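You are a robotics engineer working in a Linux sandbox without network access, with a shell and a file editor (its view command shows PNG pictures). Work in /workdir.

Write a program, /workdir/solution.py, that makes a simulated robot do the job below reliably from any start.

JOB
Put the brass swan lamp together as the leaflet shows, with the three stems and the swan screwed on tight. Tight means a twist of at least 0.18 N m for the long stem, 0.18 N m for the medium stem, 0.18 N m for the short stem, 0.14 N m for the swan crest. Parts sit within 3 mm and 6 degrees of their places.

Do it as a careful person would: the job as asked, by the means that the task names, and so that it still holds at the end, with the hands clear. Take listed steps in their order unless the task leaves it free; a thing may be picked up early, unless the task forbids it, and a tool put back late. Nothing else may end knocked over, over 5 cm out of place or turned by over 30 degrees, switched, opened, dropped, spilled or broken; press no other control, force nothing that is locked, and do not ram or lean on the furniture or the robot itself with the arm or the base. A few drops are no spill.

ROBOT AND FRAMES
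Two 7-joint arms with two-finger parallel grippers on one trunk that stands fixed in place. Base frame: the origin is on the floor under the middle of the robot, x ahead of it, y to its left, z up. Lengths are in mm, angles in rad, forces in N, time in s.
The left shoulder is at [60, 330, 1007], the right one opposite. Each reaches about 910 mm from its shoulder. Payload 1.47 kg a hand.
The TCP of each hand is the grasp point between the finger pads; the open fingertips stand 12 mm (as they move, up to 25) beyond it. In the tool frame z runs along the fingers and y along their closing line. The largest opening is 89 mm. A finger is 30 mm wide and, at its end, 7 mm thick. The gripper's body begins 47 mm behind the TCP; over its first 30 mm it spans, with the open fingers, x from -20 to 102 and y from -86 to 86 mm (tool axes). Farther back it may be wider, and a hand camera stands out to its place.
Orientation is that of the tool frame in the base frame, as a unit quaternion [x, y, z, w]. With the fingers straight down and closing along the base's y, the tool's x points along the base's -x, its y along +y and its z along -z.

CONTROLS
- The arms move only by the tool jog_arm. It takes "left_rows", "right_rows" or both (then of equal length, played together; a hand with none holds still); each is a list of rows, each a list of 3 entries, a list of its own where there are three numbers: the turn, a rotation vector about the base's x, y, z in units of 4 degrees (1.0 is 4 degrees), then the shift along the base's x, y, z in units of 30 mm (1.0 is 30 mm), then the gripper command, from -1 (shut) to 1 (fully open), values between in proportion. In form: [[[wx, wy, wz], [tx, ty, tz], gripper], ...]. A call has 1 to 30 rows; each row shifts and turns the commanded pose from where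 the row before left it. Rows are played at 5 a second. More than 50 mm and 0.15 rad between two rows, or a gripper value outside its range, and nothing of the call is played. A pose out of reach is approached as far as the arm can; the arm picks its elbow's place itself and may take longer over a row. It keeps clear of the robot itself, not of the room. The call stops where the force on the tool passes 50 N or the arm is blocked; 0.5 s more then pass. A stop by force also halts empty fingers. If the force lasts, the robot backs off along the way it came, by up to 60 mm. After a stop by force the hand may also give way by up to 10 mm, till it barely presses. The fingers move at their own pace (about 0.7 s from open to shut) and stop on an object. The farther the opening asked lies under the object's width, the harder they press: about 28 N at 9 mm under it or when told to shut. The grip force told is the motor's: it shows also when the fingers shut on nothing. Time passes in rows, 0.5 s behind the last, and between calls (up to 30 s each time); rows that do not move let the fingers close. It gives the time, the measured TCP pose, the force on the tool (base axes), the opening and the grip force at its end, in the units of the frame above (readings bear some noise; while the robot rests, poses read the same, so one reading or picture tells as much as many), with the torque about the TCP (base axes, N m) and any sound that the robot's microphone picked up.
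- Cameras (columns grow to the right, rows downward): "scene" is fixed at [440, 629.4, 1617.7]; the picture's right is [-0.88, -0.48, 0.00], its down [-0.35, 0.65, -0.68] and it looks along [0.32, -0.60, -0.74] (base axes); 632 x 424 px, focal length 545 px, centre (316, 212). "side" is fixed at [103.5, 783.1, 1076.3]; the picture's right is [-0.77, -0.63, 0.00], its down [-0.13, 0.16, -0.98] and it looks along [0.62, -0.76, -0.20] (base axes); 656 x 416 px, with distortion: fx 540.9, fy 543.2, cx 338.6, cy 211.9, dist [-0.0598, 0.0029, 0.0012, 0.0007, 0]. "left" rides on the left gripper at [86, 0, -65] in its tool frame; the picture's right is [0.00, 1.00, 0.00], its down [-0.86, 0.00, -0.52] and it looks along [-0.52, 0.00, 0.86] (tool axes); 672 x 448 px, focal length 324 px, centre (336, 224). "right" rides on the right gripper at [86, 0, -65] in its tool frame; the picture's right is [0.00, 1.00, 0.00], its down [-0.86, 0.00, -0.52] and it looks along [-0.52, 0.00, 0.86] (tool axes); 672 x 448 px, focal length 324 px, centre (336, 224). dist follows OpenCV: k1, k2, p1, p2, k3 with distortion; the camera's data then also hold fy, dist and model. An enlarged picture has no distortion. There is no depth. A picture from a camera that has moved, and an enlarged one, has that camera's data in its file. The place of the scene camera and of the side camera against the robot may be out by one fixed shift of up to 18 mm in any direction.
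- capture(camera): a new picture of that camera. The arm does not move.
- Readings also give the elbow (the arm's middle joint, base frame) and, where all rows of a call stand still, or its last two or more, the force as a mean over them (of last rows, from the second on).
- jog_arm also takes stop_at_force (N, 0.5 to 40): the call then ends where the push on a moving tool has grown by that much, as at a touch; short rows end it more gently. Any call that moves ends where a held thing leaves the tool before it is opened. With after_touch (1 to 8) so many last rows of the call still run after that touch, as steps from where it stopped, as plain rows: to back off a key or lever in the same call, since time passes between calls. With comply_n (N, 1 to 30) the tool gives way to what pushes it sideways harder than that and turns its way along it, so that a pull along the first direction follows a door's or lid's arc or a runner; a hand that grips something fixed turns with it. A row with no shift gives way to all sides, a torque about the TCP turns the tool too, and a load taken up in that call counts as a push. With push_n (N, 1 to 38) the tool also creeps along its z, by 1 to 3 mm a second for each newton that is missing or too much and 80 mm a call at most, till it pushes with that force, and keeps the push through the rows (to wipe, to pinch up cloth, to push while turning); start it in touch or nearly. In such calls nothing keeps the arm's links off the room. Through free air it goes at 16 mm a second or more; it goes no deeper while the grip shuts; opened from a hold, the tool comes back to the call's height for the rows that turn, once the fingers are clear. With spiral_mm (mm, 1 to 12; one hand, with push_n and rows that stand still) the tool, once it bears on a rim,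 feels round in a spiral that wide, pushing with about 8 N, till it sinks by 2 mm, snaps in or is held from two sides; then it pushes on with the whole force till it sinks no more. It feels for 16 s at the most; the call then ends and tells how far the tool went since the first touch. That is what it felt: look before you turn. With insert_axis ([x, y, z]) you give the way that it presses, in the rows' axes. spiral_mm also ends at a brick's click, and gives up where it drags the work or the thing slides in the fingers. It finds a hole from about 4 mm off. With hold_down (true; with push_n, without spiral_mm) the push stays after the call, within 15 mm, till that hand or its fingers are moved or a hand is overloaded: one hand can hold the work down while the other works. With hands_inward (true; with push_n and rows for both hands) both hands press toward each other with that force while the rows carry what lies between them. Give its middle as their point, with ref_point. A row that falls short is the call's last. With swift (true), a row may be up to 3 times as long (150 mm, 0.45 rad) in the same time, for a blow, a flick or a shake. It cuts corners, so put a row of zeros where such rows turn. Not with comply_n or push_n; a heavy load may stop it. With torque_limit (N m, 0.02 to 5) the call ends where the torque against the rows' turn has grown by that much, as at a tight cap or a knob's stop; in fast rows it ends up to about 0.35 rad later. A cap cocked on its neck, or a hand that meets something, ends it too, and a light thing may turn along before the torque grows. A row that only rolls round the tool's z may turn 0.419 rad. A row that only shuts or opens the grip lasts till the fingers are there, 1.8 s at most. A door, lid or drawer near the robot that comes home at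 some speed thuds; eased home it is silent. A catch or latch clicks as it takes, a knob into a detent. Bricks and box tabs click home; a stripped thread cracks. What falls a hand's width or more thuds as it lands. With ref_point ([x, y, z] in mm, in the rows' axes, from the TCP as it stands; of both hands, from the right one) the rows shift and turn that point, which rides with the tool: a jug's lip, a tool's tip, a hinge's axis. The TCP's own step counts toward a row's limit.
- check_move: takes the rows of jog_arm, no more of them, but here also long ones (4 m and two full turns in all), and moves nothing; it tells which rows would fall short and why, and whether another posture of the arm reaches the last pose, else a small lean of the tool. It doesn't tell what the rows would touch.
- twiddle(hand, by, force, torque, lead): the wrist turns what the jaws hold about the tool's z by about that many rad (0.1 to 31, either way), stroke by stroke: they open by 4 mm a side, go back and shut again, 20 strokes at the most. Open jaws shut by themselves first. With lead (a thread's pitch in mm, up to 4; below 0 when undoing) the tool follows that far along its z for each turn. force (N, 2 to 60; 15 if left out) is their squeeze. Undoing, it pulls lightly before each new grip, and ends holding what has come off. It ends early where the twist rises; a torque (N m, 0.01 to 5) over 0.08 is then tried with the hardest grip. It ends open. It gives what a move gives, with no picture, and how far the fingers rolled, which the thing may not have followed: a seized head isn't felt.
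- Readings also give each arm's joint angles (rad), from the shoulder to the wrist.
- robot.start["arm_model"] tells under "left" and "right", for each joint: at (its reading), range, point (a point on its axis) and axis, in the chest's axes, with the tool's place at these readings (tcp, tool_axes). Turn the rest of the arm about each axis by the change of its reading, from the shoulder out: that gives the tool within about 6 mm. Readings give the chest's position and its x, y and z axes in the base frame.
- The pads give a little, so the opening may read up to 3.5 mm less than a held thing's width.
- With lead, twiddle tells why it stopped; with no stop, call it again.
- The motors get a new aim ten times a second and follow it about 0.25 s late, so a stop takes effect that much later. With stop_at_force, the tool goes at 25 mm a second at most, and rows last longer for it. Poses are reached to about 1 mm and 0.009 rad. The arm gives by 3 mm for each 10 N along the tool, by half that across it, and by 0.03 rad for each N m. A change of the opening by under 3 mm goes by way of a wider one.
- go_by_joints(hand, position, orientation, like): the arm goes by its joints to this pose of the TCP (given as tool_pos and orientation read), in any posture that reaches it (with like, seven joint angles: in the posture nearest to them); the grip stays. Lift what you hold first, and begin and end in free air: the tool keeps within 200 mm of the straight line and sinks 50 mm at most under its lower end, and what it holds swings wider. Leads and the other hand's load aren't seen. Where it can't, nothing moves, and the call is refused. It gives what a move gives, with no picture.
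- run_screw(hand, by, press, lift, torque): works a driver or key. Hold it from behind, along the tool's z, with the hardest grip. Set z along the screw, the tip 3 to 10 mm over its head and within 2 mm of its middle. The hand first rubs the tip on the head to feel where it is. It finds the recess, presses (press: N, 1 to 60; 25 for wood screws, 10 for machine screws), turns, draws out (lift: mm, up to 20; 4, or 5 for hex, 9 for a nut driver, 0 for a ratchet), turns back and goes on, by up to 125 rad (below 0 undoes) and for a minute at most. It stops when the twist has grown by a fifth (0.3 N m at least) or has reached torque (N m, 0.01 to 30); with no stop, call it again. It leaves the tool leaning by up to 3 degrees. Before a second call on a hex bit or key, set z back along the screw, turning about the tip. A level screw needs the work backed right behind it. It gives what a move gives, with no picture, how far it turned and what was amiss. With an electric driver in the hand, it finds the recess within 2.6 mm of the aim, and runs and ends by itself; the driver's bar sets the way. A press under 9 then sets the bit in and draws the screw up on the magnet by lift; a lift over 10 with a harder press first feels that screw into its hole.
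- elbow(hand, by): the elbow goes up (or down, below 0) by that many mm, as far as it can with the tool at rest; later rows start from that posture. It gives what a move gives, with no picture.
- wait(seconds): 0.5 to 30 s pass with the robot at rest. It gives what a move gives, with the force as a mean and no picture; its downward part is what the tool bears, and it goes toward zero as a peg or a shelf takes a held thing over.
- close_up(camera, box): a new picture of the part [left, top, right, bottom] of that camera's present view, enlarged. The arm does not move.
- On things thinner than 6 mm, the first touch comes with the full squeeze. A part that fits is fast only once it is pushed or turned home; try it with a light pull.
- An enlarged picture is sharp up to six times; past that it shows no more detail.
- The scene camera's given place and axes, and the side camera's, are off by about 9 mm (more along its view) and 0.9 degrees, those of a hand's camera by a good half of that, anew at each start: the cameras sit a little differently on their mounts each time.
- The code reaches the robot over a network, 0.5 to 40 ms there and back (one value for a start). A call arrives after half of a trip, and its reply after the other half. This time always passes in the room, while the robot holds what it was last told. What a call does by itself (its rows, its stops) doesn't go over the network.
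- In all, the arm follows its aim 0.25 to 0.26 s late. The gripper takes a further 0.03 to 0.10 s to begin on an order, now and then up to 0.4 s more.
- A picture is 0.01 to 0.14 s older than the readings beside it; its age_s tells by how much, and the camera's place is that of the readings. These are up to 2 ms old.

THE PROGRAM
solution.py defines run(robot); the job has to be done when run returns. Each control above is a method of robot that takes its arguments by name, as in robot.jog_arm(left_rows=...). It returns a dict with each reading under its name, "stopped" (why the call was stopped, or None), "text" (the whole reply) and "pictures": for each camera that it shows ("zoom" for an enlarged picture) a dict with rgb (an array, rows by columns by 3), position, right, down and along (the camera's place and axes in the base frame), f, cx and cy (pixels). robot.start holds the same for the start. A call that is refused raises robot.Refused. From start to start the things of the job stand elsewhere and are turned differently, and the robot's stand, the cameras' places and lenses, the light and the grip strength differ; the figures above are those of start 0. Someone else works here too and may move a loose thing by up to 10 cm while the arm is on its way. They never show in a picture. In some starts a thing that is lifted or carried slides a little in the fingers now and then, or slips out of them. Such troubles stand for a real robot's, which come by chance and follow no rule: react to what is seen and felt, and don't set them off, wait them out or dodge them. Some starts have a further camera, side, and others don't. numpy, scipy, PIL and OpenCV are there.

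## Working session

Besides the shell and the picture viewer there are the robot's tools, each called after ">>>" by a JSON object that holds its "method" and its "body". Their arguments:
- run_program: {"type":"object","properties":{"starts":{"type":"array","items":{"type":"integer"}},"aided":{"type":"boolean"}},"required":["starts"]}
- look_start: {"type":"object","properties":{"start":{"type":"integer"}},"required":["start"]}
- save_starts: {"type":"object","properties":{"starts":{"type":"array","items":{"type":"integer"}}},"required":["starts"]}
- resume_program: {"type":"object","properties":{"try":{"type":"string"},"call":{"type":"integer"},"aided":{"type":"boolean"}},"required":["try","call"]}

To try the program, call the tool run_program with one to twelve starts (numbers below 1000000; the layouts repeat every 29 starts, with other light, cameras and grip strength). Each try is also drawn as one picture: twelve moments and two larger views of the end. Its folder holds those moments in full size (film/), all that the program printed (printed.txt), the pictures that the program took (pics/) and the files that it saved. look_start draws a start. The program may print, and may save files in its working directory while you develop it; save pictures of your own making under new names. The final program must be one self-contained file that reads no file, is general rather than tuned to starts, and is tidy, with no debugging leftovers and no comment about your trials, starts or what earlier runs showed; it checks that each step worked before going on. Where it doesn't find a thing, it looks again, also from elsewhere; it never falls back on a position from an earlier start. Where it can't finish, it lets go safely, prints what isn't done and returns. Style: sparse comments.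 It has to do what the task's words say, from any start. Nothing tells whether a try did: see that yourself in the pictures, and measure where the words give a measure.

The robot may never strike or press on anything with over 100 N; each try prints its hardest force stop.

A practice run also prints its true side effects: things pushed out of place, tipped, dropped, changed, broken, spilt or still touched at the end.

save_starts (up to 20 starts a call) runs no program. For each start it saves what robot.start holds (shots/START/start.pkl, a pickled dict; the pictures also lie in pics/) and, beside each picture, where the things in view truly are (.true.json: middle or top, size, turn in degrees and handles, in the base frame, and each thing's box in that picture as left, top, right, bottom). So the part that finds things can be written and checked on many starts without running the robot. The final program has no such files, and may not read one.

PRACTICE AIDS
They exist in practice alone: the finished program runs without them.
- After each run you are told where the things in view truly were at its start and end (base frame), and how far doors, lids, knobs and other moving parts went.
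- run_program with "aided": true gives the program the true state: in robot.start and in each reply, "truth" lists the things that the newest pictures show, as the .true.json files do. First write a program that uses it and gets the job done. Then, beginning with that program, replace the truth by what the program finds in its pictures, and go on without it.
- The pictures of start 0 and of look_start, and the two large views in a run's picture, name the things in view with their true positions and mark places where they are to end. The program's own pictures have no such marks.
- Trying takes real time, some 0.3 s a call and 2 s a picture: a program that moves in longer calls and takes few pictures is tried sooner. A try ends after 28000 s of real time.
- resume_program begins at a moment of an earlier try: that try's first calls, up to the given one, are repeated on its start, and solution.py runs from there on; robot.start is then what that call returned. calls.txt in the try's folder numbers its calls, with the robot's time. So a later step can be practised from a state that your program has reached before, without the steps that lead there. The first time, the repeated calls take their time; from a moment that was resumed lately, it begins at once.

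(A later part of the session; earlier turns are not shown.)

```bash
cd /workdir && cat src/c_arm.py
```

```text
# ---------------------------------------------------------------- the arms

WIDE_OPEN = 89.0
WRIST_BACK, WRIST_ASIDE, UPPER_ARM, FOREARM, ARM_REACH = 247.0, 76.0, 298.0, 351.0, 637.0
POINT_DOWN = np.diag([-1.0, 1.0, -1.0])


def tool_axes(yaw, lean=(0.0, 0.0)):
    """Fingers down, the camera looking toward yaw, then leant along a level vector."""
    return rotation([lean[1], -lean[0], 0]) @ rotation(UP * yaw) @ POINT_DOWN


def yaw_and_lean(rot):
    turn = swing(-UP, rot[:, 2])
    return bearing(-(rotation(-turn) @ rot)[:, 0]), np.array([-turn[1], turn[0]])


class Link:
    """The robot with its latest readings."""

    def __init__(self, robot):
        self.robot = robot
        self.state = robot.start

    def call(self, control, **arguments):
        try:
            reply = getattr(self.robot, control)(**arguments)
        except self.robot.Refused as refusal:
            raise Trouble(f"{control} was refused: {refusal}")
        if "left_tool_pos" in reply:
            self.state = reply
        return reply


class Arm:
    def __init__(self, link, name):
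        self.link, self.name = link, name
        self.side = 1 if name == "left" else -1
        start = link.robot.start
        self.shoulder = np.add(start["chest position"], start["arm_model"][name]["point"][0])
        self.lens = start["pictures"][name]
        self.camera = self.pose.inverse() @ camera_pose(self.lens)
        self.mount = Pose(np.zeros(3))
        self.asked = WIDE_OPEN
        self.load = None          # the held part's name
        self.hold = None          # its pose in the tool frame
        self.grasp = None         # how the fingers last went round a part
        self.exit = None          # the shift that draws the open fingers clear of the part between them

    def reading(self, key):
        return self.link.state[f"{self.name}_{key}"]

    @property
    def pose(self):
        return Pose(self.reading("tool_pos"), Rotation.from_quat(self.reading("orientation")).as_matrix())

    @property
    def opening(self):
        return self.reading("opening")

    @property
    def twisted(self):
        """Whether the shoulder has swung round backward, where its first joint soon ends."""
        swung, raised = self.reading("joint angles")[:2]
        return raised < 0 and abs(swung) > 1.5

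    def outward(self, pose):
        return bearing(pose.apply(-UP * WRIST_BACK) - self.shoulder)

    def roll(self, pose):
        """The last joint's angle from the gap in its range, 0 to a full turn."""
        return (yaw_and_lean(pose.rot)[0] - self.outward(pose)) % TURN

    def roll_now(self):
        joint = np.pi + self.side * self.reading("joint angles")[6]
        return joint + wrap(self.roll(self.pose) - joint)

    def upright(self, pos, roll):
        return Pose(pos, tool_axes(bearing(pos - self.shoulder) + roll))

    def wrist(self, pose):
        aside = rotation(swing(-UP, pose.rot[:, 2])) @ heading(self.outward(pose))
        return pose.apply(-UP * WRIST_BACK) - WRIST_ASIDE * aside

    def elbow(self, wrist):
        span = wrist - self.shoulder
        along = np.clip((UPPER_ARM ** 2 - FOREARM ** 2 + span @ span) / (2 * norm(span)), -UPPER_ARM, UPPER_ARM)
        span = unit(span)
        return self.shoulder + along * span + np.sqrt(UPPER_ARM ** 2 - along ** 2) * unit(UP - span * span[2])

    def spans(self, pose):
        span = self.wrist(pose) - self.shoulder
        return norm(span) < ARM_REACH and norm(span[:2]) > 130

    def reaches(self, pose):
        return self.spans(pose) and abs(self.roll(pose) - np.pi) < np.pi - 0.45

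    def drawn_in(self, pose):
        """The pose, shifted toward the shoulder as far as its reach demands."""
        for _ in range(30):
            if not self.spans(pose):
                pose = pose.shifted(-8 * heading(self.outward(pose)))
        return pose

    def line(self, start, goal, roll, step):
        """Poses from start to goal that keep the last joint within its range."""
        (yaw, lean), (_, end_lean) = yaw_and_lean(start.rot), yaw_and_lean(goal.rot)
        spin = self.roll(goal) - roll + wrap(self.outward(goal) - self.outward(start))
        shift = goal.pos - start.pos
        count = int(max(norm(shift) / step, np.hypot(spin, norm(end_lean - lean)) / 0.12)) + 1
        return [Pose(start.pos + shift * t, tool_axes(yaw + spin * t, lean + (end_lean - lean) * t))
                for t in np.arange(1, count + 1) / count]

    def path(self, stops, step=30):
        poses = self.line(self.pose, stops[0], self.roll_now(), step)
        for start, goal in zip(stops, stops[1:]):
            poses += self.line(start, goal, self.roll(start), step)
        return poses

    def rows(self, poses):
        chain = [self.pose] + list(poses)
        return [[(np.degrees(rotvec(b.rot @ a.rot.T)) / 4).tolist(), ((b.pos - a.pos) / 30).tolist(),
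                 2 * self.asked / WIDE_OPEN - 1] for a, b in zip(chain, chain[1:])]

    def can_follow(self, poses):
        rows = self.rows(poses[::-(len(poses) // 30 + 1)][::-1])
        try:
            return "would fall short" not in self.link.call("check_move", **{f"{self.name}_rows": rows})["text"]
        except Trouble:
            return False

    def jog(self, poses, **options):
        """Plays the poses and returns why the arm stopped, if it did."""
        rows = self.rows(poses)
        for first in range(0, len(rows), 30):
            reply = self.link.call("jog_arm", **{f"{self.name}_rows": rows[first:first + 30]}, **options)
            self.check_load()
            if reply["stopped"]:
                return reply["stopped"]
        return None

    def follow(self, poses):
        stopped = self.jog(poses)
        if stopped:
            raise Trouble(stopped)
        miss = self.pose.inverse() @ poses[-1]
        if norm(miss.pos) > 12 or norm(rotvec(miss.rot)) > 0.06:
            raise Trouble(f"the {self.name} arm fell short")

    def move(self, goal, step=30):
        self.follow(self.path([goal], step))

    def untwist(self):
        note("untwist", self.name, self.reading("joint angles"))
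        self.link.call("go_by_joints", hand=self.name, position=self.reading("tool_pos"),
                       orientation=self.reading("orientation"), like=[0, 0.4, 0, 1.5, 0, 1.4, 0])
        note("untwisted", self.reading("joint angles"))

    def settle(self, goal, tolerance=0.5):
        for _ in range(6):
            miss = goal.pos - self.pose.pos
            if norm(miss[:2]) < tolerance and abs(miss[2]) < 1 and norm(rotvec(goal.rot @ self.pose.rot.T)) < 0.012:
                return
            self.move(goal.shifted(-0.3 * np.clip(miss, -2, 2)))

    def feel(self, goal, force, step=4.0):
        """Goes straight to the position, or till something pushes back. Returns whether something did."""
        count = int(norm(goal - self.pose.pos) / step) + 1
        places = np.linspace(self.pose.pos, goal, count + 1)[1:]
        return bool(self.jog([Pose(place, self.pose.rot) for place in places], stop_at_force=force))

    def fingers(self, opening):
        self.asked = float(min(opening, WIDE_OPEN))
        self.jog([self.pose])

    def grip(self, name, width):
        self.fingers(0)
        if abs(self.opening - width) > 4.5 or self.reading("finger_force") < 8:
            raise Trouble(f"the fingers missed the {name}")

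    def spin(self, angles, drops=None, **options):
        """Rolls the tool about the vertical through the angles, sinking by the drops."""
        start, drops = self.pose, np.zeros(len(angles)) if drops is None else drops
        return self.jog([Pose(start.pos - UP * drop, rotation(UP * angle) @ start.rot)
                         for angle, drop in zip(angles, drops)], **options)

    def tighten(self, wanted):
        """Turns clockwise by small steps. Returns the highest twist that two steps running have met."""
        borne, last = 0.0, self.reading("moment")[2]
        end = max(self.roll_now() - 1.2, 0.45)
        while borne < wanted and self.roll_now() > end:
            self.spin([-0.02, -0.04, -0.06])
            twist = self.reading("moment")[2]
            note("twist", twist, self.roll_now(), self.reading("wrist_force"), self.opening)
            borne, last = max(borne, min(last, twist)), twist
        return borne

    def check_load(self):
        if self.load and (self.opening < 3 or "left the tool" in (self.link.state["stopped"] or "")):
            name, self.load = self.load, None
            raise Trouble(f"the {name} slipped out of the fingers")

    def view_from(self, pose):
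        """What the camera would frame with the tool at this pose."""
        return Camera(pose @ self.camera @ self.mount, self.lens)

    def look(self, points=None):
        """A picture from this hand, enlarged on the points if there are any."""
        self.link.call("wait", seconds=0.5)
        self.check_load()
        size = np.array(self.lens["rgb"].shape[1::-1])
        low, high = np.zeros(2), size
        if points is not None:
            pixels = self.view_from(self.pose).project(points)
            margin = 10 + 0.1 * np.ptp(pixels, axis=0).max()
            low, high = np.clip(pixels.min(0) - margin, 0, size - 40), np.clip(pixels.max(0) + margin, 40, size)
        if ((high - low) / size).max() > 0.85:
            picture = self.link.call("capture", camera=self.name)["pictures"][self.name]
        else:
            box = [int(v) for v in (*low, *high)]
            picture = self.link.call("close_up", camera=self.name, box=box)["pictures"]["zoom"]
        return View(picture, self.name, self.mount, self.pose.apply(box_corners(hand_boxes(self.opening)[:6])))
```

```bash
cd /workdir && sed -n 1,300p src/e_job.py
```

```text
# ---------------------------------------------------------------- the job

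# The left hand's first looks at the table: place, yaw and lean. The right hand mirrors them.
SURVEY = [((560, 380, 1050), 1.57, (0, 0)), ((570, 260, 960), 1.57, (0.4, -0.2)), ((560, 130, 1050), 1.57, (0, 0)),
          ((500, 40, 1050), 1.05, (0.15, 0.1)), ((560, -40, 1050), 1.57, (0, 0)), ((620, 200, 1050), 3.14, (0, 0)),
          ((540, 100, 960), -1.57, (0, 0.4)), ((570, 210, 1050), -1.57, (0, 0)), ((560, 380, 1050), -1.57, (0, 0)),
          ((590, 530, 1050), -2.0, (0, 0))]
# Distance and slant of the camera, in order of preference.
FROM_ABOVE = [(230, 0.42), (250, 0.7), (320, 0.42), (330, 0.75), (420, 0.6), (420, 0.95)]
FROM_ASIDE = [(240, 0.8), (290, 0.7), (300, 0.95), (360, 0.7), (420, 0.9)]
FROM_AFAR = [(360, 0.35), (400, 0.6), (450, 0.35), (460, 0.85)]

# How far a fit may move a thing from its guess, along and about the three axes.
ON_TABLE, ON_STUD = (5, 5, 0.05, 0.001, 0.001, 0.15), (1, 1, 6, 0.02, 0.02, 0.3)
PLUMB, SLIPPED = (20, 20, 0.02, 1e-4, 1e-4, 0.1), (6, 2, 6, 0.1, 0.2, 0.2)

EASY_REACH, SCREW_REACH = 590.0, 630.0  # level distances from a shoulder to the lamp
# For screwing: the stretch that lies between the fingers and the opening that clears it.
SCREWING = {LONG: (Band(30, 54, 75), 46), MEDIUM: (Band(28, 36, 55), 44), SHORT: (Band(26, 2.5, 12), 42),
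            SWAN: (Band(15, 17, 33), 72)}
STROKE_START, STROKE_END = 5.6, 1.4
SNUG, TIGHT, FIRM = 0.12, 0.24, 0.33  # N m: the thread's end is felt, the joint is surely tight, the twist aimed at
SEEN = 0.4  # the share of an outline that shows a thing to be there
TRIES = 7


def note(*a):
    pass


class Job:
    def __init__(self, robot):
        self.link = Link(robot)
        self.arms = [Arm(self.link, name) for name in HANDS]
        self.scene = Scene()
        self.done, self.missed = [], {}

    def run(self):
        try:
            self.attempt(self.survey)
            self.attempt(self.place_foot)
            for name in ORDER[1:]:
                self.attempt(self.add, name)
                self.done.append(name)
            print("The lamp is assembled and tight.")
        except Trouble as trouble:
            print(f"Stopped: {trouble}. Not done: {', '.join(n for n in ORDER[1:] if n not in self.done)}.")
        for arm in sorted(self.arms, key=lambda arm: arm.load is None):
            for step in [self.set_aside] * bool(arm.load) + [self.back_off, self.park]:
                with contextlib.suppress(Trouble):
                    step(arm)

    def attempt(self, step, *arguments):
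        for left in reversed(range(TRIES)):
            try:
                return step(*arguments)
            except Trouble as trouble:
                if not left:
                    raise
                print(f"Trying again: {trouble}.")
                note("TROUBLE", str(trouble))
                for arm in self.arms:
                    with contextlib.suppress(Trouble):
                        self.back_off(arm)

    # ------------------------------------------------------------ getting about

    def park(self, arm):
        rest = arm.upright(arm.shoulder + [490, 215 * arm.side, 90], np.pi)
        if norm(arm.pose.pos - rest.pos) > 20:
            arm.follow(self.scene.route(arm, rest) if self.scene.board else arm.path([rest]))
        if arm.reading("joint angles")[1] < 0 and not arm.load:
            with contextlib.suppress(Trouble):
                arm.untwist()

    def make_way(self, arm):
        self.park(self.arms[arm is self.arms[0]])
        if arm.twisted and not arm.load:
            self.park(arm)

    def go(self, arm, goal):
        self.make_way(arm)
        arm.follow(self.scene.route(arm, goal))

    def distances(self, place):
        return [norm((place - arm.shoulder)[:2]) for arm in self.arms]

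    def nearest(self, place):
        return self.arms[int(np.argmin(self.distances(place)))]

    def back_off(self, arm):
        """Opens the fingers and draws them clear of a part that stands by itself between them."""
        if arm.exit is not None and not arm.load:
            exit_way, arm.exit = arm.exit, None
            arm.fingers(arm.grasp.opening)
            arm.move(arm.pose.shifted(exit_way), 10)

    # ------------------------------------------------------------ looking

    def survey(self):
        """Calibrates both hand cameras and finds the board and the parts."""
        views, scene = [], self.scene
        for arm in self.arms:
            self.make_way(arm)
            self.park(arm)
            arm.asked = 4.0
            for place, yaw, lean in SURVEY:
                mirror = np.array([1, arm.side, 1])
                arm.move(Pose(place * mirror, tool_axes(yaw * arm.side, lean * mirror[:2])), 40)
                views.append(arm.look())
            arm.asked = WIDE_OPEN
        mounts = {arm.name: arm.mount for arm in self.arms}
        for rough, reaches in ((True, (14, 10, 7, 5, 3, 2)), (False, (5, 3, 2, 1.5, 1.5))):
            scene.parts = detect(views, ORDER, rough)
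            upright = {name: pose for name, pose in scene.parts.items() if pose.tilt < 0.1}
            if len(upright) < 3:
                raise Trouble("too few parts are in sight")
            level = np.median([pose.pos[2] for pose in upright.values()])
            standing = {name: levelled(pose, level) for name, pose in upright.items()
                        if abs(pose.pos[2] - level) < (25 if rough else 5)}
            agreement = calibrate(views, mounts, standing, reaches)
            note("calibrate", rough, list(standing), agreement, [(m.pos, np.degrees(rotvec(m.rot))) for m in mounts.values()])
        if agreement < 0.6:
            raise Trouble("the pictures do not agree with each other")
        for arm in self.arms:
            arm.mount = mounts[arm.name]
        scene.parts.update(standing)
        scene.map_board(views, next(iter(standing.values())).pos[2])
        note("board", scene.board.pos, scene.half, scene.pegs)
        for name in ORDER:
            if name not in scene.parts:
                self.search(name, scene.board.pos, views)
            note("seen", name, scene.parts[name])

    def look_at(self, arm, target, stances, but=(), points=None):
        """Pictures of the target from two sides."""
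        views = []
        for side in (1, -1) if arm.roll_now() < np.pi else (-1, 1):
            for pose in self.scene.viewpoints(arm, target, side, stances, but)[:4]:
                self.make_way(arm)
                try:
                    route = self.scene.route(arm, pose)
                except Trouble:
                    continue
                arm.follow(route)
                if not arm.load and arm.asked < WIDE_OPEN:
                    arm.fingers(WIDE_OPEN)
                views.append(arm.look(points))
                break
        return views

    def only(self, views, *names):
        """The views with all other parts blanked out."""
        held = [arm for arm in self.arms if arm.load and arm.load not in names]
        solids = self.scene.solids(self.scene.others([*names, *(arm.load for arm in held)]))
        solids += [solid for arm in held for solid in SHAPES[arm.load].solids(arm.pose @ arm.hold)]
        return [view.without(solids) for view in views]

    def search(self, name, near, views=()):
        """Looks for a part where unexplained brass shows, then ever farther from a place."""
        scene, visited, views = self.scene, [], list(views)
        level = scene.board.pos[2] + 15
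        grid = sorted(scene.felt_spots(0, scene.half[0] * 0.99), key=lambda spot: norm(spot - near))
        while True:
            found = detect(self.only(views[-6:], name), [n for n in ORDER if n == name or n not in scene.parts])
            scene.parts.update(found)
            if name in found:
                return
            blobs = [blob for view in self.only(views, name) for blob in find_blobs(view) if blob.ray[2] < -0.3]
            hints = [blob.view.pose.pos + blob.ray * (level - blob.view.pose.pos[2]) / blob.ray[2] for blob in blobs]
            hints = sorted((hint for hint in hints if scene.inset(hint) > -150), key=lambda hint: norm(hint - near))
            fresh = [spot for spot in hints + [near] + grid if all(norm((spot - old)[:2]) > 45 for old in visited)]
            if not fresh:
                raise Trouble(f"the {name} is nowhere in sight")
            visited.append(np.r_[fresh[0][:2], level])
            note("search", name, visited[-1], len(hints))
            views += self.look_at(self.nearest(fresh[0]), visited[-1], FROM_AFAR, [name])

    def locate(self, name):
        """Measures a loose part where it was last seen, or finds it anew."""
        scene, shape = self.scene, SHAPES[name]
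        for _ in range(3):
            guess = scene.parts[name]
            middle = guess.apply(shape.middle)
            views = self.look_at(self.nearest(middle), middle, FROM_ABOVE, [name], ball(middle, shape.radius + 45))
            pose, support = fit(self.only(views, name), shape, guess, (8, 5, 3, 2, 1.2, 1))
            note("locate", name, pose, support, len(views))
            if support > 0.55:
                if pose.tilt < 0.05 and abs(pose.pos[2] - scene.board.pos[2]) < 6:
                    standing = levelled(pose, scene.board.pos[2])
                    pose = fit(self.only(views, name), shape, standing, (2, 1.2, 1), ON_TABLE)[0]
                scene.parts[name] = pose
                note("located", name, pose)
                return
            self.search(name, middle, views)
        raise Trouble(f"the {name} cannot be made out")

    def fit_lamp(self, views, reaches, unsure=None):
        """Fits what has been built to the views. Returns how far it lies from its known place, and the support."""
        scene = self.scene
        foot, names = Pose(scene.parts[FOOT].pos), [name for name in scene.built if name not in (SWAN, unsure)]
        lamp = Shape([solid - foot.pos for solid in scene.solids(names)])
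        pose, support = fit(self.only(views, *names), lamp, foot, reaches, PLUMB)
        if BOWL in names and support > SEEN:
            scene.parts[BOWL].rot = levelled(pose, 0).rot @ scene.parts[BOWL].rot
        return (pose.pos - foot.pos) * [1, 1, 0], support

    def inspect_lamp(self, arm, unsure=None):
        """Measures where the lamp stands, leaving out a part that may have come off. Returns the pictures."""
        scene = self.scene
        for _ in range(3):
            top, foot = scene.built[-1], scene.parts[FOOT].pos
            target = scene.parts[top].pos if top != FOOT else foot + UP * 30
            views = self.look_at(arm, target, FROM_ASIDE, scene.built, scene.cloud(scene.built))
            shift, support = self.fit_lamp(views, (8, 5, 3, 2, 1.2, 1), unsure)
            note("lamp", FOOT, Pose(foot + shift), support, arm.name, len(views), shift)
            if support < SEEN:
                shift = self.find_lamp()
            for name in scene.built:
                scene.parts[name] = scene.parts[name].shifted(shift)
            if support >= SEEN:
                return views
        raise Trouble("the lamp cannot be made out")

    def find_lamp(self):
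        """How far the lamp has been moved, as seen from well above."""
        scene = self.scene
        foot = scene.parts[FOOT].pos
        views = self.only(self.look_at(self.nearest(foot), foot, [(470, 0.5), (520, 0.7)], scene.built), *scene.built)
        shifts = np.array(list(itertools.product(range(-130, 131, 4), range(-130, 131, 4), [0])), float)
        scores = np.zeros(len(shifts))
        for view, (radius, sign) in itertools.product(views, ((63, 1), (77, -1))):
            pixels = view.project(foot + shifts[:, None] + ring(radius, 5))
            scores += sign * sample((view.brass - 0.5) * view.open, pixels).sum(1)
        return shifts[np.argmax(scores)]

    def look_at_load(self, arm):
        """Measures how the part sits between the fingers. Returns whether they still hold it well."""
        shape, band, known = SHAPES[arm.load], arm.grasp.band, arm.pose @ arm.hold
        views = self.only([arm.look(known.apply(shape.cloud * [1.3, 1.3, 1]))], arm.load)
        # The camera sees the swan end-on, which tells little about its distance.
        firm = (0.03 if arm.load == SWAN else 6, 2, 6, 0.03, 0.05, 0.2)
        pose, support = fit(views, shape, known, (8, 5, 3, 2, 1.2, 0.8, 0.6), firm, arm.pose.rot)
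        if support < 0.6:
            below = ball(known.apply(shape.middle) - UP * 15, max(shape.radius, 30) + 20)
            views = self.only([arm.look(below)], arm.load)
            fits = [fit(views, shape, known.shifted(-UP * slide), (8, 5, 3, 2, 1.2, 0.8), SLIPPED, arm.pose.rot)
                    for slide in (0, 8, 16, 24, 32)]
            pose, support = max(fits + [(pose, support)], key=lambda entry: entry[1])
        hold = arm.pose.inverse() @ pose
        note("inhand", arm.load, pose, support, hold.pos - arm.hold.pos, np.degrees(rotvec(hold.rot @ arm.hold.rot.T)), arm.opening)
        if support > SEEN:
            arm.hold = hold.shifted([0, -hold.apply(UP * (band.low + band.high) / 2)[1], 0])
        return support > SEEN and abs(arm.opening - band.width) < 4.5

    def confirm(self, arm, name):
        """Makes sure that the part before the hand is still where it was measured."""
        if name in self.scene.built:
            return self.confirm_lamp(arm)
        shape, known = SHAPES[name], self.scene.parts[name]
        views = self.only([arm.look(known.apply(shape.cloud * [1.3, 1.3, 1]))], name)
        pose, support = fit(views, shape, known, (4, 2.5, 1.5, 1), ON_TABLE)
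        note("confirm", name, pose, support, pose.pos - known.pos)
        if support > SEEN and norm(pose.pos - known.pos) < 5:
            known.pos = pose.pos
        elif self.newly_missed(name):
            raise Trouble(f"the {name} is no longer where it was")

    def confirm_lamp(self, arm):
        shift, support = self.fit_lamp([arm.look()], (6, 4, 2.5, 1.5))
        note("lampcheck", shift, support)
        if (support < SEEN or norm(shift) > 4) and self.newly_missed(self.scene.built[-1]):
            self.back_off(arm)
            self.inspect_lamp(arm)
            raise Trouble("the lamp was no longer where it had been")

    def newly_missed(self, name):
        """Notes that a glance missed the part. That is no news if a full look has since found it unmoved."""
        before, self.missed[name] = self.missed.get(name), self.scene.parts[name].pos
        note("missed", name, before, self.missed[name])
        return before is None or norm(before - self.missed[name]) > 3

    # ------------------------------------------------------------ handling

    def reach_round(self, name, grasp):
        arm = grasp.arm
        self.go(arm, grasp.out)
        arm.fingers(grasp.opening)
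        arm.settle(grasp.out, 1.0)
        self.confirm(arm, name)
        arm.grasp, arm.exit = grasp, grasp.out.pos - grasp.pose.pos
        if arm.feel(grasp.pose.pos, 4) and norm(arm.pose.pos - grasp.pose.pos) > 3:
            arm.exit = grasp.out.pos - arm.pose.pos
            raise Trouble(f"the fingers met something on their way to the {name}")

    def take(self, name, grasp):
        self.reach_round(name, grasp)
        self.confirm(grasp.arm, name)
```

```bash
cd /workdir && sed -n 300,570p src/e_job.py
```

```text
        self.confirm(grasp.arm, name)
        grasp.arm.grip(name, grasp.band.width)
        note("gripped", grasp.arm.opening, grasp.arm.reading("wrist_force"), grasp.arm.pose.pos - grasp.pose.pos)
        return grasp.arm

    def pick_up(self, name, grasp):
        arm = self.take(name, grasp)
        arm.load, arm.hold = name, arm.pose.inverse() @ self.scene.parts[name]
        with self.carrying(arm):
            arm.move(arm.pose.shifted(UP * 25), 8)
        return arm

    @contextlib.contextmanager
    def carrying(self, arm):
        """Keeps track of where a part comes down if it is lost on the way."""
        name = arm.load
        try:
            yield
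        except Trouble:
            if not arm.load and arm.asked == 0:
                self.scene.parts[name] = levelled(arm.pose @ arm.hold, self.scene.board.pos[2])
            raise

    def choose_grasp(self, name, bands, placings):
        """The best grasp from which the arm can go on to one of the placings."""
        part = self.scene.parts[name]
        for band in bands:
            for grasp in itertools.islice(self.scene.grasps(self.arms, name, band), 60):
                arm, hold = grasp.arm, grasp.pose.inverse() @ part
                for pose, above, _ in itertools.islice(placings(arm, name, hold, grasp.opening), 2):
                    self.make_way(arm)
                    if arm.can_follow(arm.path([grasp.out, grasp.pose, grasp.pose.shifted(UP * 25), above, pose])):
                        note("grasp", name, arm.name, yaw_and_lean(grasp.pose.rot), arm.roll(grasp.pose), hold.pos, grasp.opening, "place", yaw_and_lean(pose.rot), arm.roll(pose))
                        return grasp
                    note("cannot follow", name, arm.name, yaw_and_lean(grasp.pose.rot), arm.roll(grasp.pose), arm.roll(pose))
        return None

    def stagings(self, arm, name, hold, opening, keep_free=()):
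        """Placings on free felt within easy reach: upright, else lying with its top to a shoulder, else anyhow."""
        scene, shape, lying = self.scene, SHAPES[name], self.scene.parts[name].rot
        taken = np.vstack([scene.footprints(name), *keep_free])

        def room(spot):
            return np.linalg.norm(taken - spot, axis=1).min() - shape.radius

        spots = [spot for spot in scene.felt_spots(40, 25) if room(spot) > 15]
        spots = sorted(spots, key=lambda spot: max(self.distances(spot)) - 3 * min(room(spot), 90))[:40:4]
        yaws = [rotation(UP * TURN * k / 12) for k in range(12)]
        choices = [(spot, yaws) for spot in spots]
        for spot in spots:
            turn = bearing(self.nearest(spot).shoulder - spot) - bearing(lying[:, 2])
            choices.append((spot, [rotation(UP * turn) @ lying]))
        choices += [(spot, [yaw @ lying for yaw in yaws]) for spot in spots]
        for spot, rots in choices:
            targets = [shape.resting(spot + UP * 4, rot) for rot in rots]
            yield from itertools.islice(scene.placings(arm, name, hold, targets, 35, opening), 1)

    def set_aside(self, arm, keep_free=()):
        """Sets the held part down on free felt."""
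        name = arm.load
        with self.carrying(arm):
            self.look_at_load(arm)
            placing = next(self.stagings(arm, name, arm.hold, arm.grasp.opening, keep_free), None)
            if placing is None:
                raise Trouble(f"there is no room to set the {name} down")
            pose, above, out = placing
            self.go(arm, above)
            arm.feel(pose.pos - UP * 14, 3, 1.5)
        self.release(arm, arm.pose @ arm.hold, out.pos - pose.pos)

    def release(self, arm, pose, exit_way):
        self.scene.parts[arm.load] = pose
        arm.load, arm.exit = None, exit_way
        self.back_off(arm)

    def move_aside(self, name, keep_free=()):
        grasp = self.choose_grasp(name, SHAPES[name].bands, lambda *held: self.stagings(*held, keep_free))
        if grasp is None:
            raise Trouble(f"no hand can take the {name}")
        self.set_aside(self.pick_up(name, grasp), keep_free)

    # ------------------------------------------------------------ the steps

    def best_site(self, *ignored):
        """The cost and place of the best site that the foot can be slid to in a straight line."""
        foot, taken = self.scene.parts[FOOT].pos, self.scene.footprints(FOOT, *ignored)
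        passage = min(SHAPES[FOOT].radius + 8, np.linalg.norm(taken - foot, axis=1).min() - 1)

        def cost(site):
            near, far = sorted(self.distances(site))
            crowd = max(0, 105 - np.linalg.norm(taken - site, axis=1).min())
            edge = max(0, 25 - self.scene.inset(site))
            slide = 15 + 0.1 * norm(site - foot) if site is not foot else 0
            return (1000 * (near > SCREW_REACH) + max(0, near - EASY_REACH) + 0.5 * max(0, far - SCREW_REACH)
                    + 0.5 * crowd + 5 * edge + slide)

        sites = sorted([foot, *self.scene.felt_spots(55, 10)], key=cost)
        site = next(site for site in sites if line_gap(taken, foot, site) > passage)
        return cost(site), site

    def place_foot(self):
        """Slides the foot, which is too heavy to lift, to where both hands can work on it."""
        scene = self.scene
        for arm in self.arms:
            if arm.load:
                self.set_aside(arm)
        for _ in range(5):
            self.locate(FOOT)
            cost, site = self.best_site()
            foot = scene.parts[FOOT].pos
            note("site", foot, site, cost, self.distances(site))
            if norm(site - foot) > 1:
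                self.slide_foot(site)
            elif cost < 1000:
                return
            else:
                site = self.best_site(*ORDER)[1]
                blocker = min(ORDER[1:], key=lambda name: line_gap(scene.cloud([name]), foot, site))
                self.locate(blocker)
                self.move_aside(blocker, [ring(r, 0) + place for place in np.linspace(foot, site, 4) for r in (30, 75)])
        raise Trouble("the foot is out of reach")

    def slide_foot(self, site):
        scene = self.scene
        foot = scene.parts[FOOT]
        shift = (site - foot.pos) * [1, 1, 0]

        def ends(arm, name, hold, opening):
            halfway = foot.shifted(shift / 2) @ hold.inverse()
            free = scene.clearance(arm, halfway, opening, scene.obstacles(FOOT)) > 10
            return scene.placings(arm, name, hold, [foot.shifted(shift)] if free else [], 0, opening)

        grasp = self.choose_grasp(FOOT, SHAPES[FOOT].bands, ends)
        if grasp is None:
            raise Trouble("no hand can slide the foot")
        arm = self.take(FOOT, grasp)
        start = arm.pose.pos
        blocked = arm.feel(start + shift, 35)
        note("slid", arm.pose.pos - start, shift, arm.reading("wrist_force"), arm.opening, self.link.state["stopped"])
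        scene.parts[FOOT] = foot.shifted((arm.pose.pos - start) * [1, 1, 0])
        arm.move(arm.pose.shifted(-2 * unit(shift)))
        self.back_off(arm)
        if blocked:
            raise Trouble("the foot would not slide")

    def add(self, name):
        if self.scene.built == [FOOT] and min(self.distances(self.scene.parts[FOOT].pos)) > SCREW_REACH + 5:
            self.place_foot()
        if name not in self.scene.built:
            self.put_on(next((arm for arm in self.arms if arm.load), None) or self.fetch(name), name)
        self.check_seated(name)
        if SHAPES[name].screwed:
            self.screw(name)

    def fetch(self, name):
        for _ in range(3):
            self.locate(name)
            grasp = self.choose_grasp(name, SHAPES[name].bands[:1], self.scene.seatings)
            if grasp:
                return self.pick_up(name, grasp)
            self.move_aside(name)
        raise Trouble(f"no hand can bring the {name} to the lamp")

    def hover(self, arm, name):
        """Brings the held part over the stud. Returns the tool's pose for it seated, and the way out."""
        def seating():
            for pose, above, out in itertools.islice(self.scene.seatings(arm, name, arm.hold, arm.grasp.opening), 6):
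                if arm.can_follow(arm.path([above, pose])):
                    return pose, above, out
            return None

        self.make_way(arm)
        placing = self.look_at_load(arm) and seating()
        if not placing:
            self.set_aside(arm)
            raise Trouble(f"the {name} sat badly in the fingers")
        pose, above, out = placing
        target, lift = pose @ arm.hold, above.pos - pose.pos
        self.go(arm, above)
        self.look_at_load(arm)
        self.confirm_lamp(arm)
        arm.settle((target @ arm.hold.inverse()).shifted(lift - UP * (HOVER - 5)), 0.4)
        return target @ arm.hold.inverse(), out.pos - pose.pos

    def put_on(self, arm, name):
        with self.carrying(arm):
            seated, exit_way = self.hover(arm, name)
            start, stud = arm.pose, (self.scene.stud_top(name) - (seated @ arm.hold).pos)[2]
            arm.feel(seated.pos - UP * 4, 3, 1.2)
            note("touch", name, arm.pose @ arm.hold, arm.pose.pos - seated.pos, arm.reading("wrist_force"))
            if arm.pose.pos[2] > seated.pos[2] + max(stud - 5, 0.5):
                arm.jog([arm.pose] * 3, push_n=5, spiral_mm=4, insert_axis=[0, 0, -1])
                note("spiral", (self.link.state["stopped"] or "")[30:90] or None, arm.pose.pos - seated.pos, arm.reading("wrist_force"))
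            if arm.pose.pos[2] > seated.pos[2] + 1.5:
                arm.feel(np.r_[arm.pose.pos[:2], seated.pos[2] - 2], 7, 1.2)
                note("press", arm.pose.pos - seated.pos, arm.reading("wrist_force"))
            miss = arm.pose.pos - seated.pos
            if miss[2] > (2.4 if SHAPES[name].screwed else 3.5) or miss[2] < -4 or norm(miss[:2]) > 13:
                arm.move(Pose([*arm.pose.pos[:2], start.pos[2] + HOVER - 5], arm.pose.rot), 6)
                self.inspect_lamp(arm)
                raise Trouble(f"the {name} did not go onto the stud")
        self.scene.built.append(name)
        self.release(arm, Pose((seated @ arm.hold).pos, levelled(arm.pose @ arm.hold, 0).rot), exit_way)

    def check_seated(self, name):
        """Looks whether the part stands on the lamp. Returns its height above its seat."""
        scene, shape = self.scene, SHAPES[name]
        views = self.inspect_lamp(self.nearest(scene.seat(name)), name)
        pose, support = fit(self.only(views, name), shape, scene.parts[name], (6, 4, 2.5, 1.5, 1), ON_STUD)
        miss = pose.pos - scene.parts[name].pos
        note("seated", name, pose, support, miss)
        if support < SEEN or norm(miss) > 5:
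            scene.built.pop()
            raise Trouble(f"the {name} does not sit on the lamp")
        scene.parts[name].rot = levelled(pose, 0).rot
        return (pose.pos - scene.seat(name))[2]

    def screw(self, name):
        scene, (band, opening) = self.scene, SCREWING[name]
        part = scene.parts[name]
        arm = self.nearest(part.pos)
        roll = STROKE_START
        if name == SWAN:
            square, least = bearing(part.rot[:, 0]) - bearing(part.pos - arm.shoulder), STROKE_END + 0.2
            roll = least + (square - least) % np.pi
        pose = arm.upright(part.pos + UP * (band.low + finger_reach(band.width)), roll)
        out = scene.way_out(arm, pose, opening, name, part, scene.obstacles(name))
        if out is None:
            raise Trouble(f"no hand can turn the {name}")
        self.reach_round(name, Grasp(arm, pose, band, opening, out))
        arm.settle(pose, 0.4)
        twists = [0.0]
        for _ in range(16):
            arm.grip(name, band.width)
            first = arm.roll_now()
            if self.stroke(arm, name):
                twists.append(arm.tighten(FIRM))
                note("tightened", name, twists)
            part.rot = rotation(UP * (arm.roll_now() - first)) @ part.rot
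            if max(twists) > TIGHT or sum(twist > SNUG for twist in twists) == 3:
                break
            arm.fingers(opening)
            back = STROKE_START - arm.roll_now()
            back = back // np.pi * np.pi if name == SWAN else back
            arm.spin(np.linspace(0, back, int(abs(back) / 0.38) + 2)[1:])
        self.back_off(arm)
        height = self.check_seated(name)
        if height > 2.5:
            scene.parts[name] = levelled(scene.parts[name], scene.seat(name)[2] + min(height, THREAD_DEPTH))
            raise Trouble(f"the {name} did not run down its thread")
        # The fingers slip on a round stem sooner than on the swan, whose twist passes through every joint below.
        if max(twists) < (TIGHT if name == SWAN else SNUG):
            raise Trouble(f"the {name} did not come tight")

    def stroke(self, arm, name):
        """Turns the gripped part down its thread, slowly near the end. Returns whether it has come snug."""
        part, seat, first = self.scene.parts[name], self.scene.seat(name), arm.roll_now()
        height, angles = part.pos[2] - seat[2], [0.03]
        while angles[-1] < first - STROKE_END:
            step = 0.3 if height - angles[-1] * PITCH / TURN > 0.25 else 0.08
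            angles.append(min(angles[-1] + step, first - STROKE_END))
        angles = np.array(angles)
        stopped = arm.spin(-angles, np.minimum(angles * PITCH / TURN, height), torque_limit=SNUG)
        height = max(height - (first - arm.roll_now()) * PITCH / TURN, 0)
        part.pos = seat + UP * height
        note("stroke", first, arm.roll_now(), height, arm.pose.pos - part.pos, arm.reading("wrist_force"), arm.reading("moment"), arm.opening, bool(stopped))
        return height < 2 and (bool(stopped) or arm.reading("moment")[2] > SNUG)


def run(robot):
    Job(robot).run()
```

```bash
cd /workdir && cat runs/027_start111/printed.txt; tail -60 runs/027_start111/calls.txt | cut -c1-220; ls runs/027_start111 runs/027_start111/film; cat tmp/plan.py; cat t_log.py
```

```text
Trying again: the left arm has no free way.
Trying again: the left arm has no free way.
Trying again: the left arm has no free way.
Trying again: the left arm has no free way.
Trying again: the left arm has no free way.
Trying again: the left arm has no free way.
Stopped: the left arm has no free way. Not done: swan crest.
694 1039.8 s jog_arm
695 1046.1 s jog_arm
696 1047.0 s jog_arm
697 1048.9 s jog_arm
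698 1049.5 s check_move
699 1053.6 s jog_arm
700 1054.7 s jog_arm
701 1055.7 s wait
702 1055.7 s close_up
703 1056.3 s check_move
704 1062.8 s jog_arm
705 1066.1 s jog_arm
706 1067.1 s wait
707 1067.1 s close_up
708 1093.0 s check_move
709 1099.3 s jog_arm
710 1099.3 s check_move
711 1102.5 s check_move
712 1108.2 s jog_arm
713 1109.3 s jog_arm
714 1110.0 s jog_arm
715 1110.7 s jog_arm
716 1111.8 s wait
717 1111.8 s close_up
718 1116.6 s jog_arm
719 1117.6 s wait
720 1117.6 s close_up
721 1118.8 s jog_arm
722 1120.1 s jog_arm
723 1121.1 s wait
724 1121.1 s close_up
725 1121.2 s check_move
726 1124.1 s wait
727 1124.1 s close_up
728 1124.2 s check_move
729 1127.1 s wait
730 1127.1 s close_up
731 1127.2 s check_move
732 1130.0 s wait
733 1130.1 s close_up
734 1130.2 s check_move
735 1133.0 s wait
736 1133.0 s close_up
737 1133.0 s check_move
738 1136.0 s wait
739 1136.0 s close_up
740 1136.1 s check_move
741 1138.9 s wait
742 1139.0 s close_up
743 1139.0 s check_move
744 1141.9 s wait
745 1141.9 s close_up
746 1142.6 s check_move
747 1144.9 s jog_arm
748 1150.9 s jog_arm
749 1151.8 s jog_arm
750 1154.2 s jog_arm
751 1154.7 s check_move
752 1160.9 s jog_arm
753 1164.4 s go_by_joints
runs/027_start111:
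calls.txt
film
film.png
pics
printed.txt
solution.py

runs/027_start111/film:
00_0s.png
01_36s.png
02_70s.png
03_134s.png
04_190s.png
05_272s.png
06_379s.png
07_524s.png
08_685s.png
09_859s.png
10_1004s.png
11_1164s.png
"""offline planning check: every layout, optionally with random displaced parts"""
from dev import *
import core
st=pickle.load(open('shots/0/start.pkl','rb'))
class R: start=st; Refused=Exception
LAY=pickle.load(open('tmp/layouts.pkl','rb'))
core.Arm.can_follow=lambda s,p: True
core.Job.make_way=lambda s,a: None
def setup(k):
    T=LAY[k]; job=Job(R); sc=job.scene; sc.parts=truths(T)
    b=[t for n,t in T.items() if 'board' in n]
    if b: sc.board=Pose([*b[0]['centre'][:2],758],rotation(UP*wrap(np.radians(b[0]['yaw']),np.pi/2)))
    else:
        r=setup(18).scene; d=sc.parts[DISH].pos-sc.parts[BOWL].pos; d0=r.parts[DISH].pos-r.parts[BOWL].pos
        Q=rotation(UP*(bearing(d)-bearing(d0))); sc.board=Pose(sc.parts[DISH].pos+Q@(r.board.pos-r.parts[DISH].pos),Q@r.board.rot)
    sc.half=np.array([152.,422.]); sc.pegs=[sc.parts[n].pos for n in (DISH,COLLAR,BOWL)]
    corners = np.array([(1, 1), (1, -1), (-1, -1), (-1, 1), (1, 1)]) * (sc.half + 5)
    rim = np.vstack([np.linspace(a, b, 110) for a, b in zip(corners, corners[1:])])
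    sc.fixed = np.vstack([sc.board.apply(np.c_[rim, np.full(len(rim), -2.0)])]+ [ring(3, PEG_HEIGHT, 4) + peg for peg in sc.pegs])
    return job
def lay(name,xy,yaw,lying):
    sh=SHAPES[name]; rot=rotation(UP*yaw)
    if lying: rot=rot@resting_ways(name)[-1-int(yaw*1000)%2]
    o=np.r_[xy,758]-rot@sh.middle*[1,1,0]-UP*(sh.cloud@rot[2]).min()
    return Pose(o,rot)
def how(job,n):
    g=job.choose_grasp(n,SHAPES[n].bands[:1],job.scene.seatings)
    if g: return 'd',g
    g=job.choose_grasp(n,SHAPES[n].bands,job.stagings)
    return (f's{SHAPES[n].bands.index(g.band)}',g) if g else ('NONE',None)
if __name__=='__main__':
  for k in range(int(sys.argv[1]),29,2):
    job=setup(k); sc=job.scene; t=time.time()
    for _ in range(3):
        c,site=job.best_site(); sc.parts[FOOT]=Pose(site)
    s=f'{k} site {site[:2].round()} cost {c:.0f} '
    for n in ORDER[1:]:
        h,g=how(job,n); s+=f" {n.split()[0]}:{h}"+(f"/{norm(yaw_and_lean(g.pose.rot)[1]):.1f}" if g else '')
        sc.parts[n]=Pose(sc.seat(n)); sc.built.append(n)
    print(s.replace('/0.0',''),f'{time.time()-t:.0f}s',flush=True)


# ---- development wrapper
import pickle, traceback, time
np.set_printoptions(precision=2, suppress=True, linewidth=250, legacy='1.25')
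_T = {}; _N = [0]; _LOG = []
def _fmt(x):
    if isinstance(x, Pose): return f"<{x.pos} tilt {np.degrees(x.tilt):.1f} yaw {np.degrees(bearing(x.rot[:,0])):.0f}>"
    if isinstance(x, (float, np.floating)): return f"{x:.2f}"
    if isinstance(x, (list, tuple)): return "(" + ", ".join(map(_fmt, x)) + ")"
    return str(x)
def note(*a):
    s = f"[{_N[0]}] " + " ".join(map(_fmt, a))
    if len(a) > 2 and isinstance(a[1], str) and a[1] in _T and isinstance(a[2], Pose):
        t = _T[a[1]]; c = a[2].apply([0.7 * (a[1] == SWAN), -5.2 * (a[1] == BOWL), SHAPES[a[1]].height / 2])
        s += f" ERR {c - t['centre']} tilt {t['tilt']} yaw {t['yaw']}"
    open("notes.txt", "a").write(s + "\n")
def _wrap(job):
    inner = job.link.call
    def call(c, **k):
        try: r = inner(c, **k); _N[0] += 1
        except Trouble as e: note('REFUSED', str(e)); raise
        for t in r.get("truth", []): _T[t["name"].replace("five-spout ", "")] = t
        _LOG.append((c, k, {**r, "pictures": {n: {**p, "rgb": cv2.imencode(".png", p["rgb"])[1]} for n, p in r["pictures"].items()}}))
        if c != "check_move" and any(w in r["text"] for w in ("sound", "thud", "crack", "heard")): note("SOUND", [l for l in r["text"].split("\n") if any(w in l for w in ("sound", "thud", "crack", "heard"))])
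        return r
    job.link.call = call
def run(robot):
    job = Job(robot); _wrap(job); t = time.process_time()
    try: job.run()
    except BaseException: print(traceback.format_exc()[-600:]); note(traceback.format_exc())
    note("end", job.link.state["time"], "cpu", time.process_time() - t)
    pickle.dump((dict(robot.start), _LOG), open("log.pkl", "wb"))
```

View /workdir/runs/027_start111/film.png

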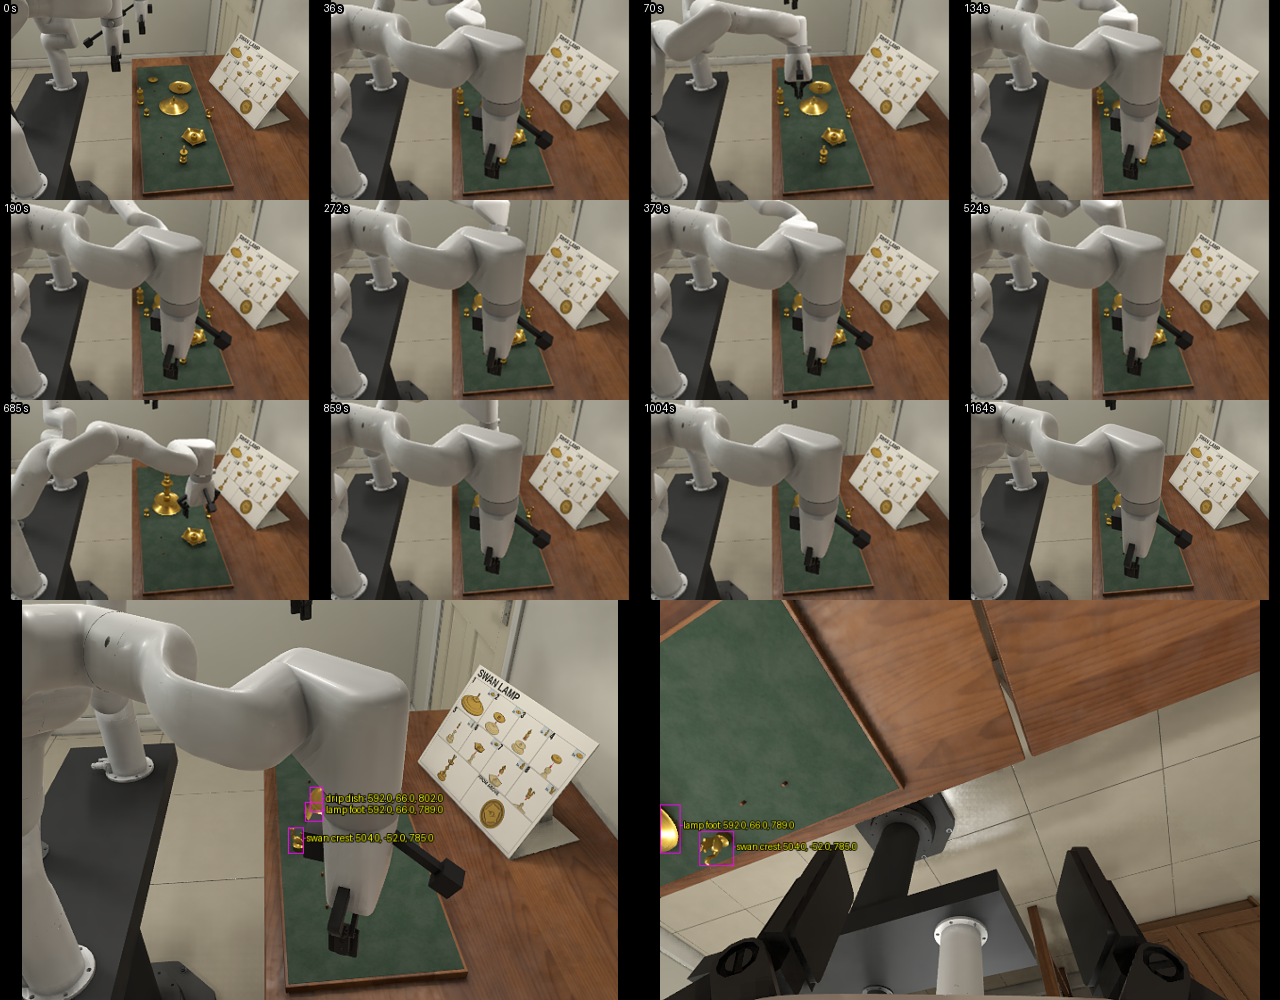

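```bash
cd /workdir && ls runs/027_start111/pics | tail -50; cat runs/027_start109/printed.txt; wc -l runs/027_start109/calls.txt; cat tmp/rp.py
```

```text
576_zoom.json
576_zoom.png
580_zoom.json
580_zoom.png
585_zoom.json
585_zoom.png
587_right.json
587_right.png
600_zoom.json
600_zoom.png
605_zoom.json
605_zoom.png
611_left.json
611_left.png
721_zoom.json
721_zoom.png
726_zoom.json
726_zoom.png
734_zoom.json
734_zoom.png
741_zoom.json
741_zoom.png
744_zoom.json
744_zoom.png
748_zoom.json
748_zoom.png
758_zoom.json
758_zoom.png
764_zoom.json
764_zoom.png
774_zoom.json
774_zoom.png
777_zoom.json
777_zoom.png
782_zoom.json
782_zoom.png
785_zoom.json
785_zoom.png
788_zoom.json
788_zoom.png
791_zoom.json
791_zoom.png
794_zoom.json
794_zoom.png
797_zoom.json
797_zoom.png
800_zoom.json
800_zoom.png
803_zoom.json
803_zoom.png
Trying again: the medium stem slipped out of the fingers.
Trying again: the medium stem is nowhere in sight.
Trying again: the medium stem is nowhere in sight.
Trying again: the medium stem is nowhere in sight.
Trying again: the medium stem is nowhere in sight.
Trying again: the medium stem is nowhere in sight.
Stopped: the medium stem is nowhere in sight. Not done: medium stem, oil bowl, short stem, swan crest.
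1592 runs/027_start109/calls.txt
from dev import *
import core
d,stop=sys.argv[1],int(sys.argv[2])
R=Replay(d,stop); job=Job(R)
try: job.run()
except (StopIteration,RuntimeError) as e: print('stopped',R.i,repr(e))
job.link.robot=None
pickle.dump(job,open(f'tmp/job_{d}_{stop}.pkl','wb'))
```

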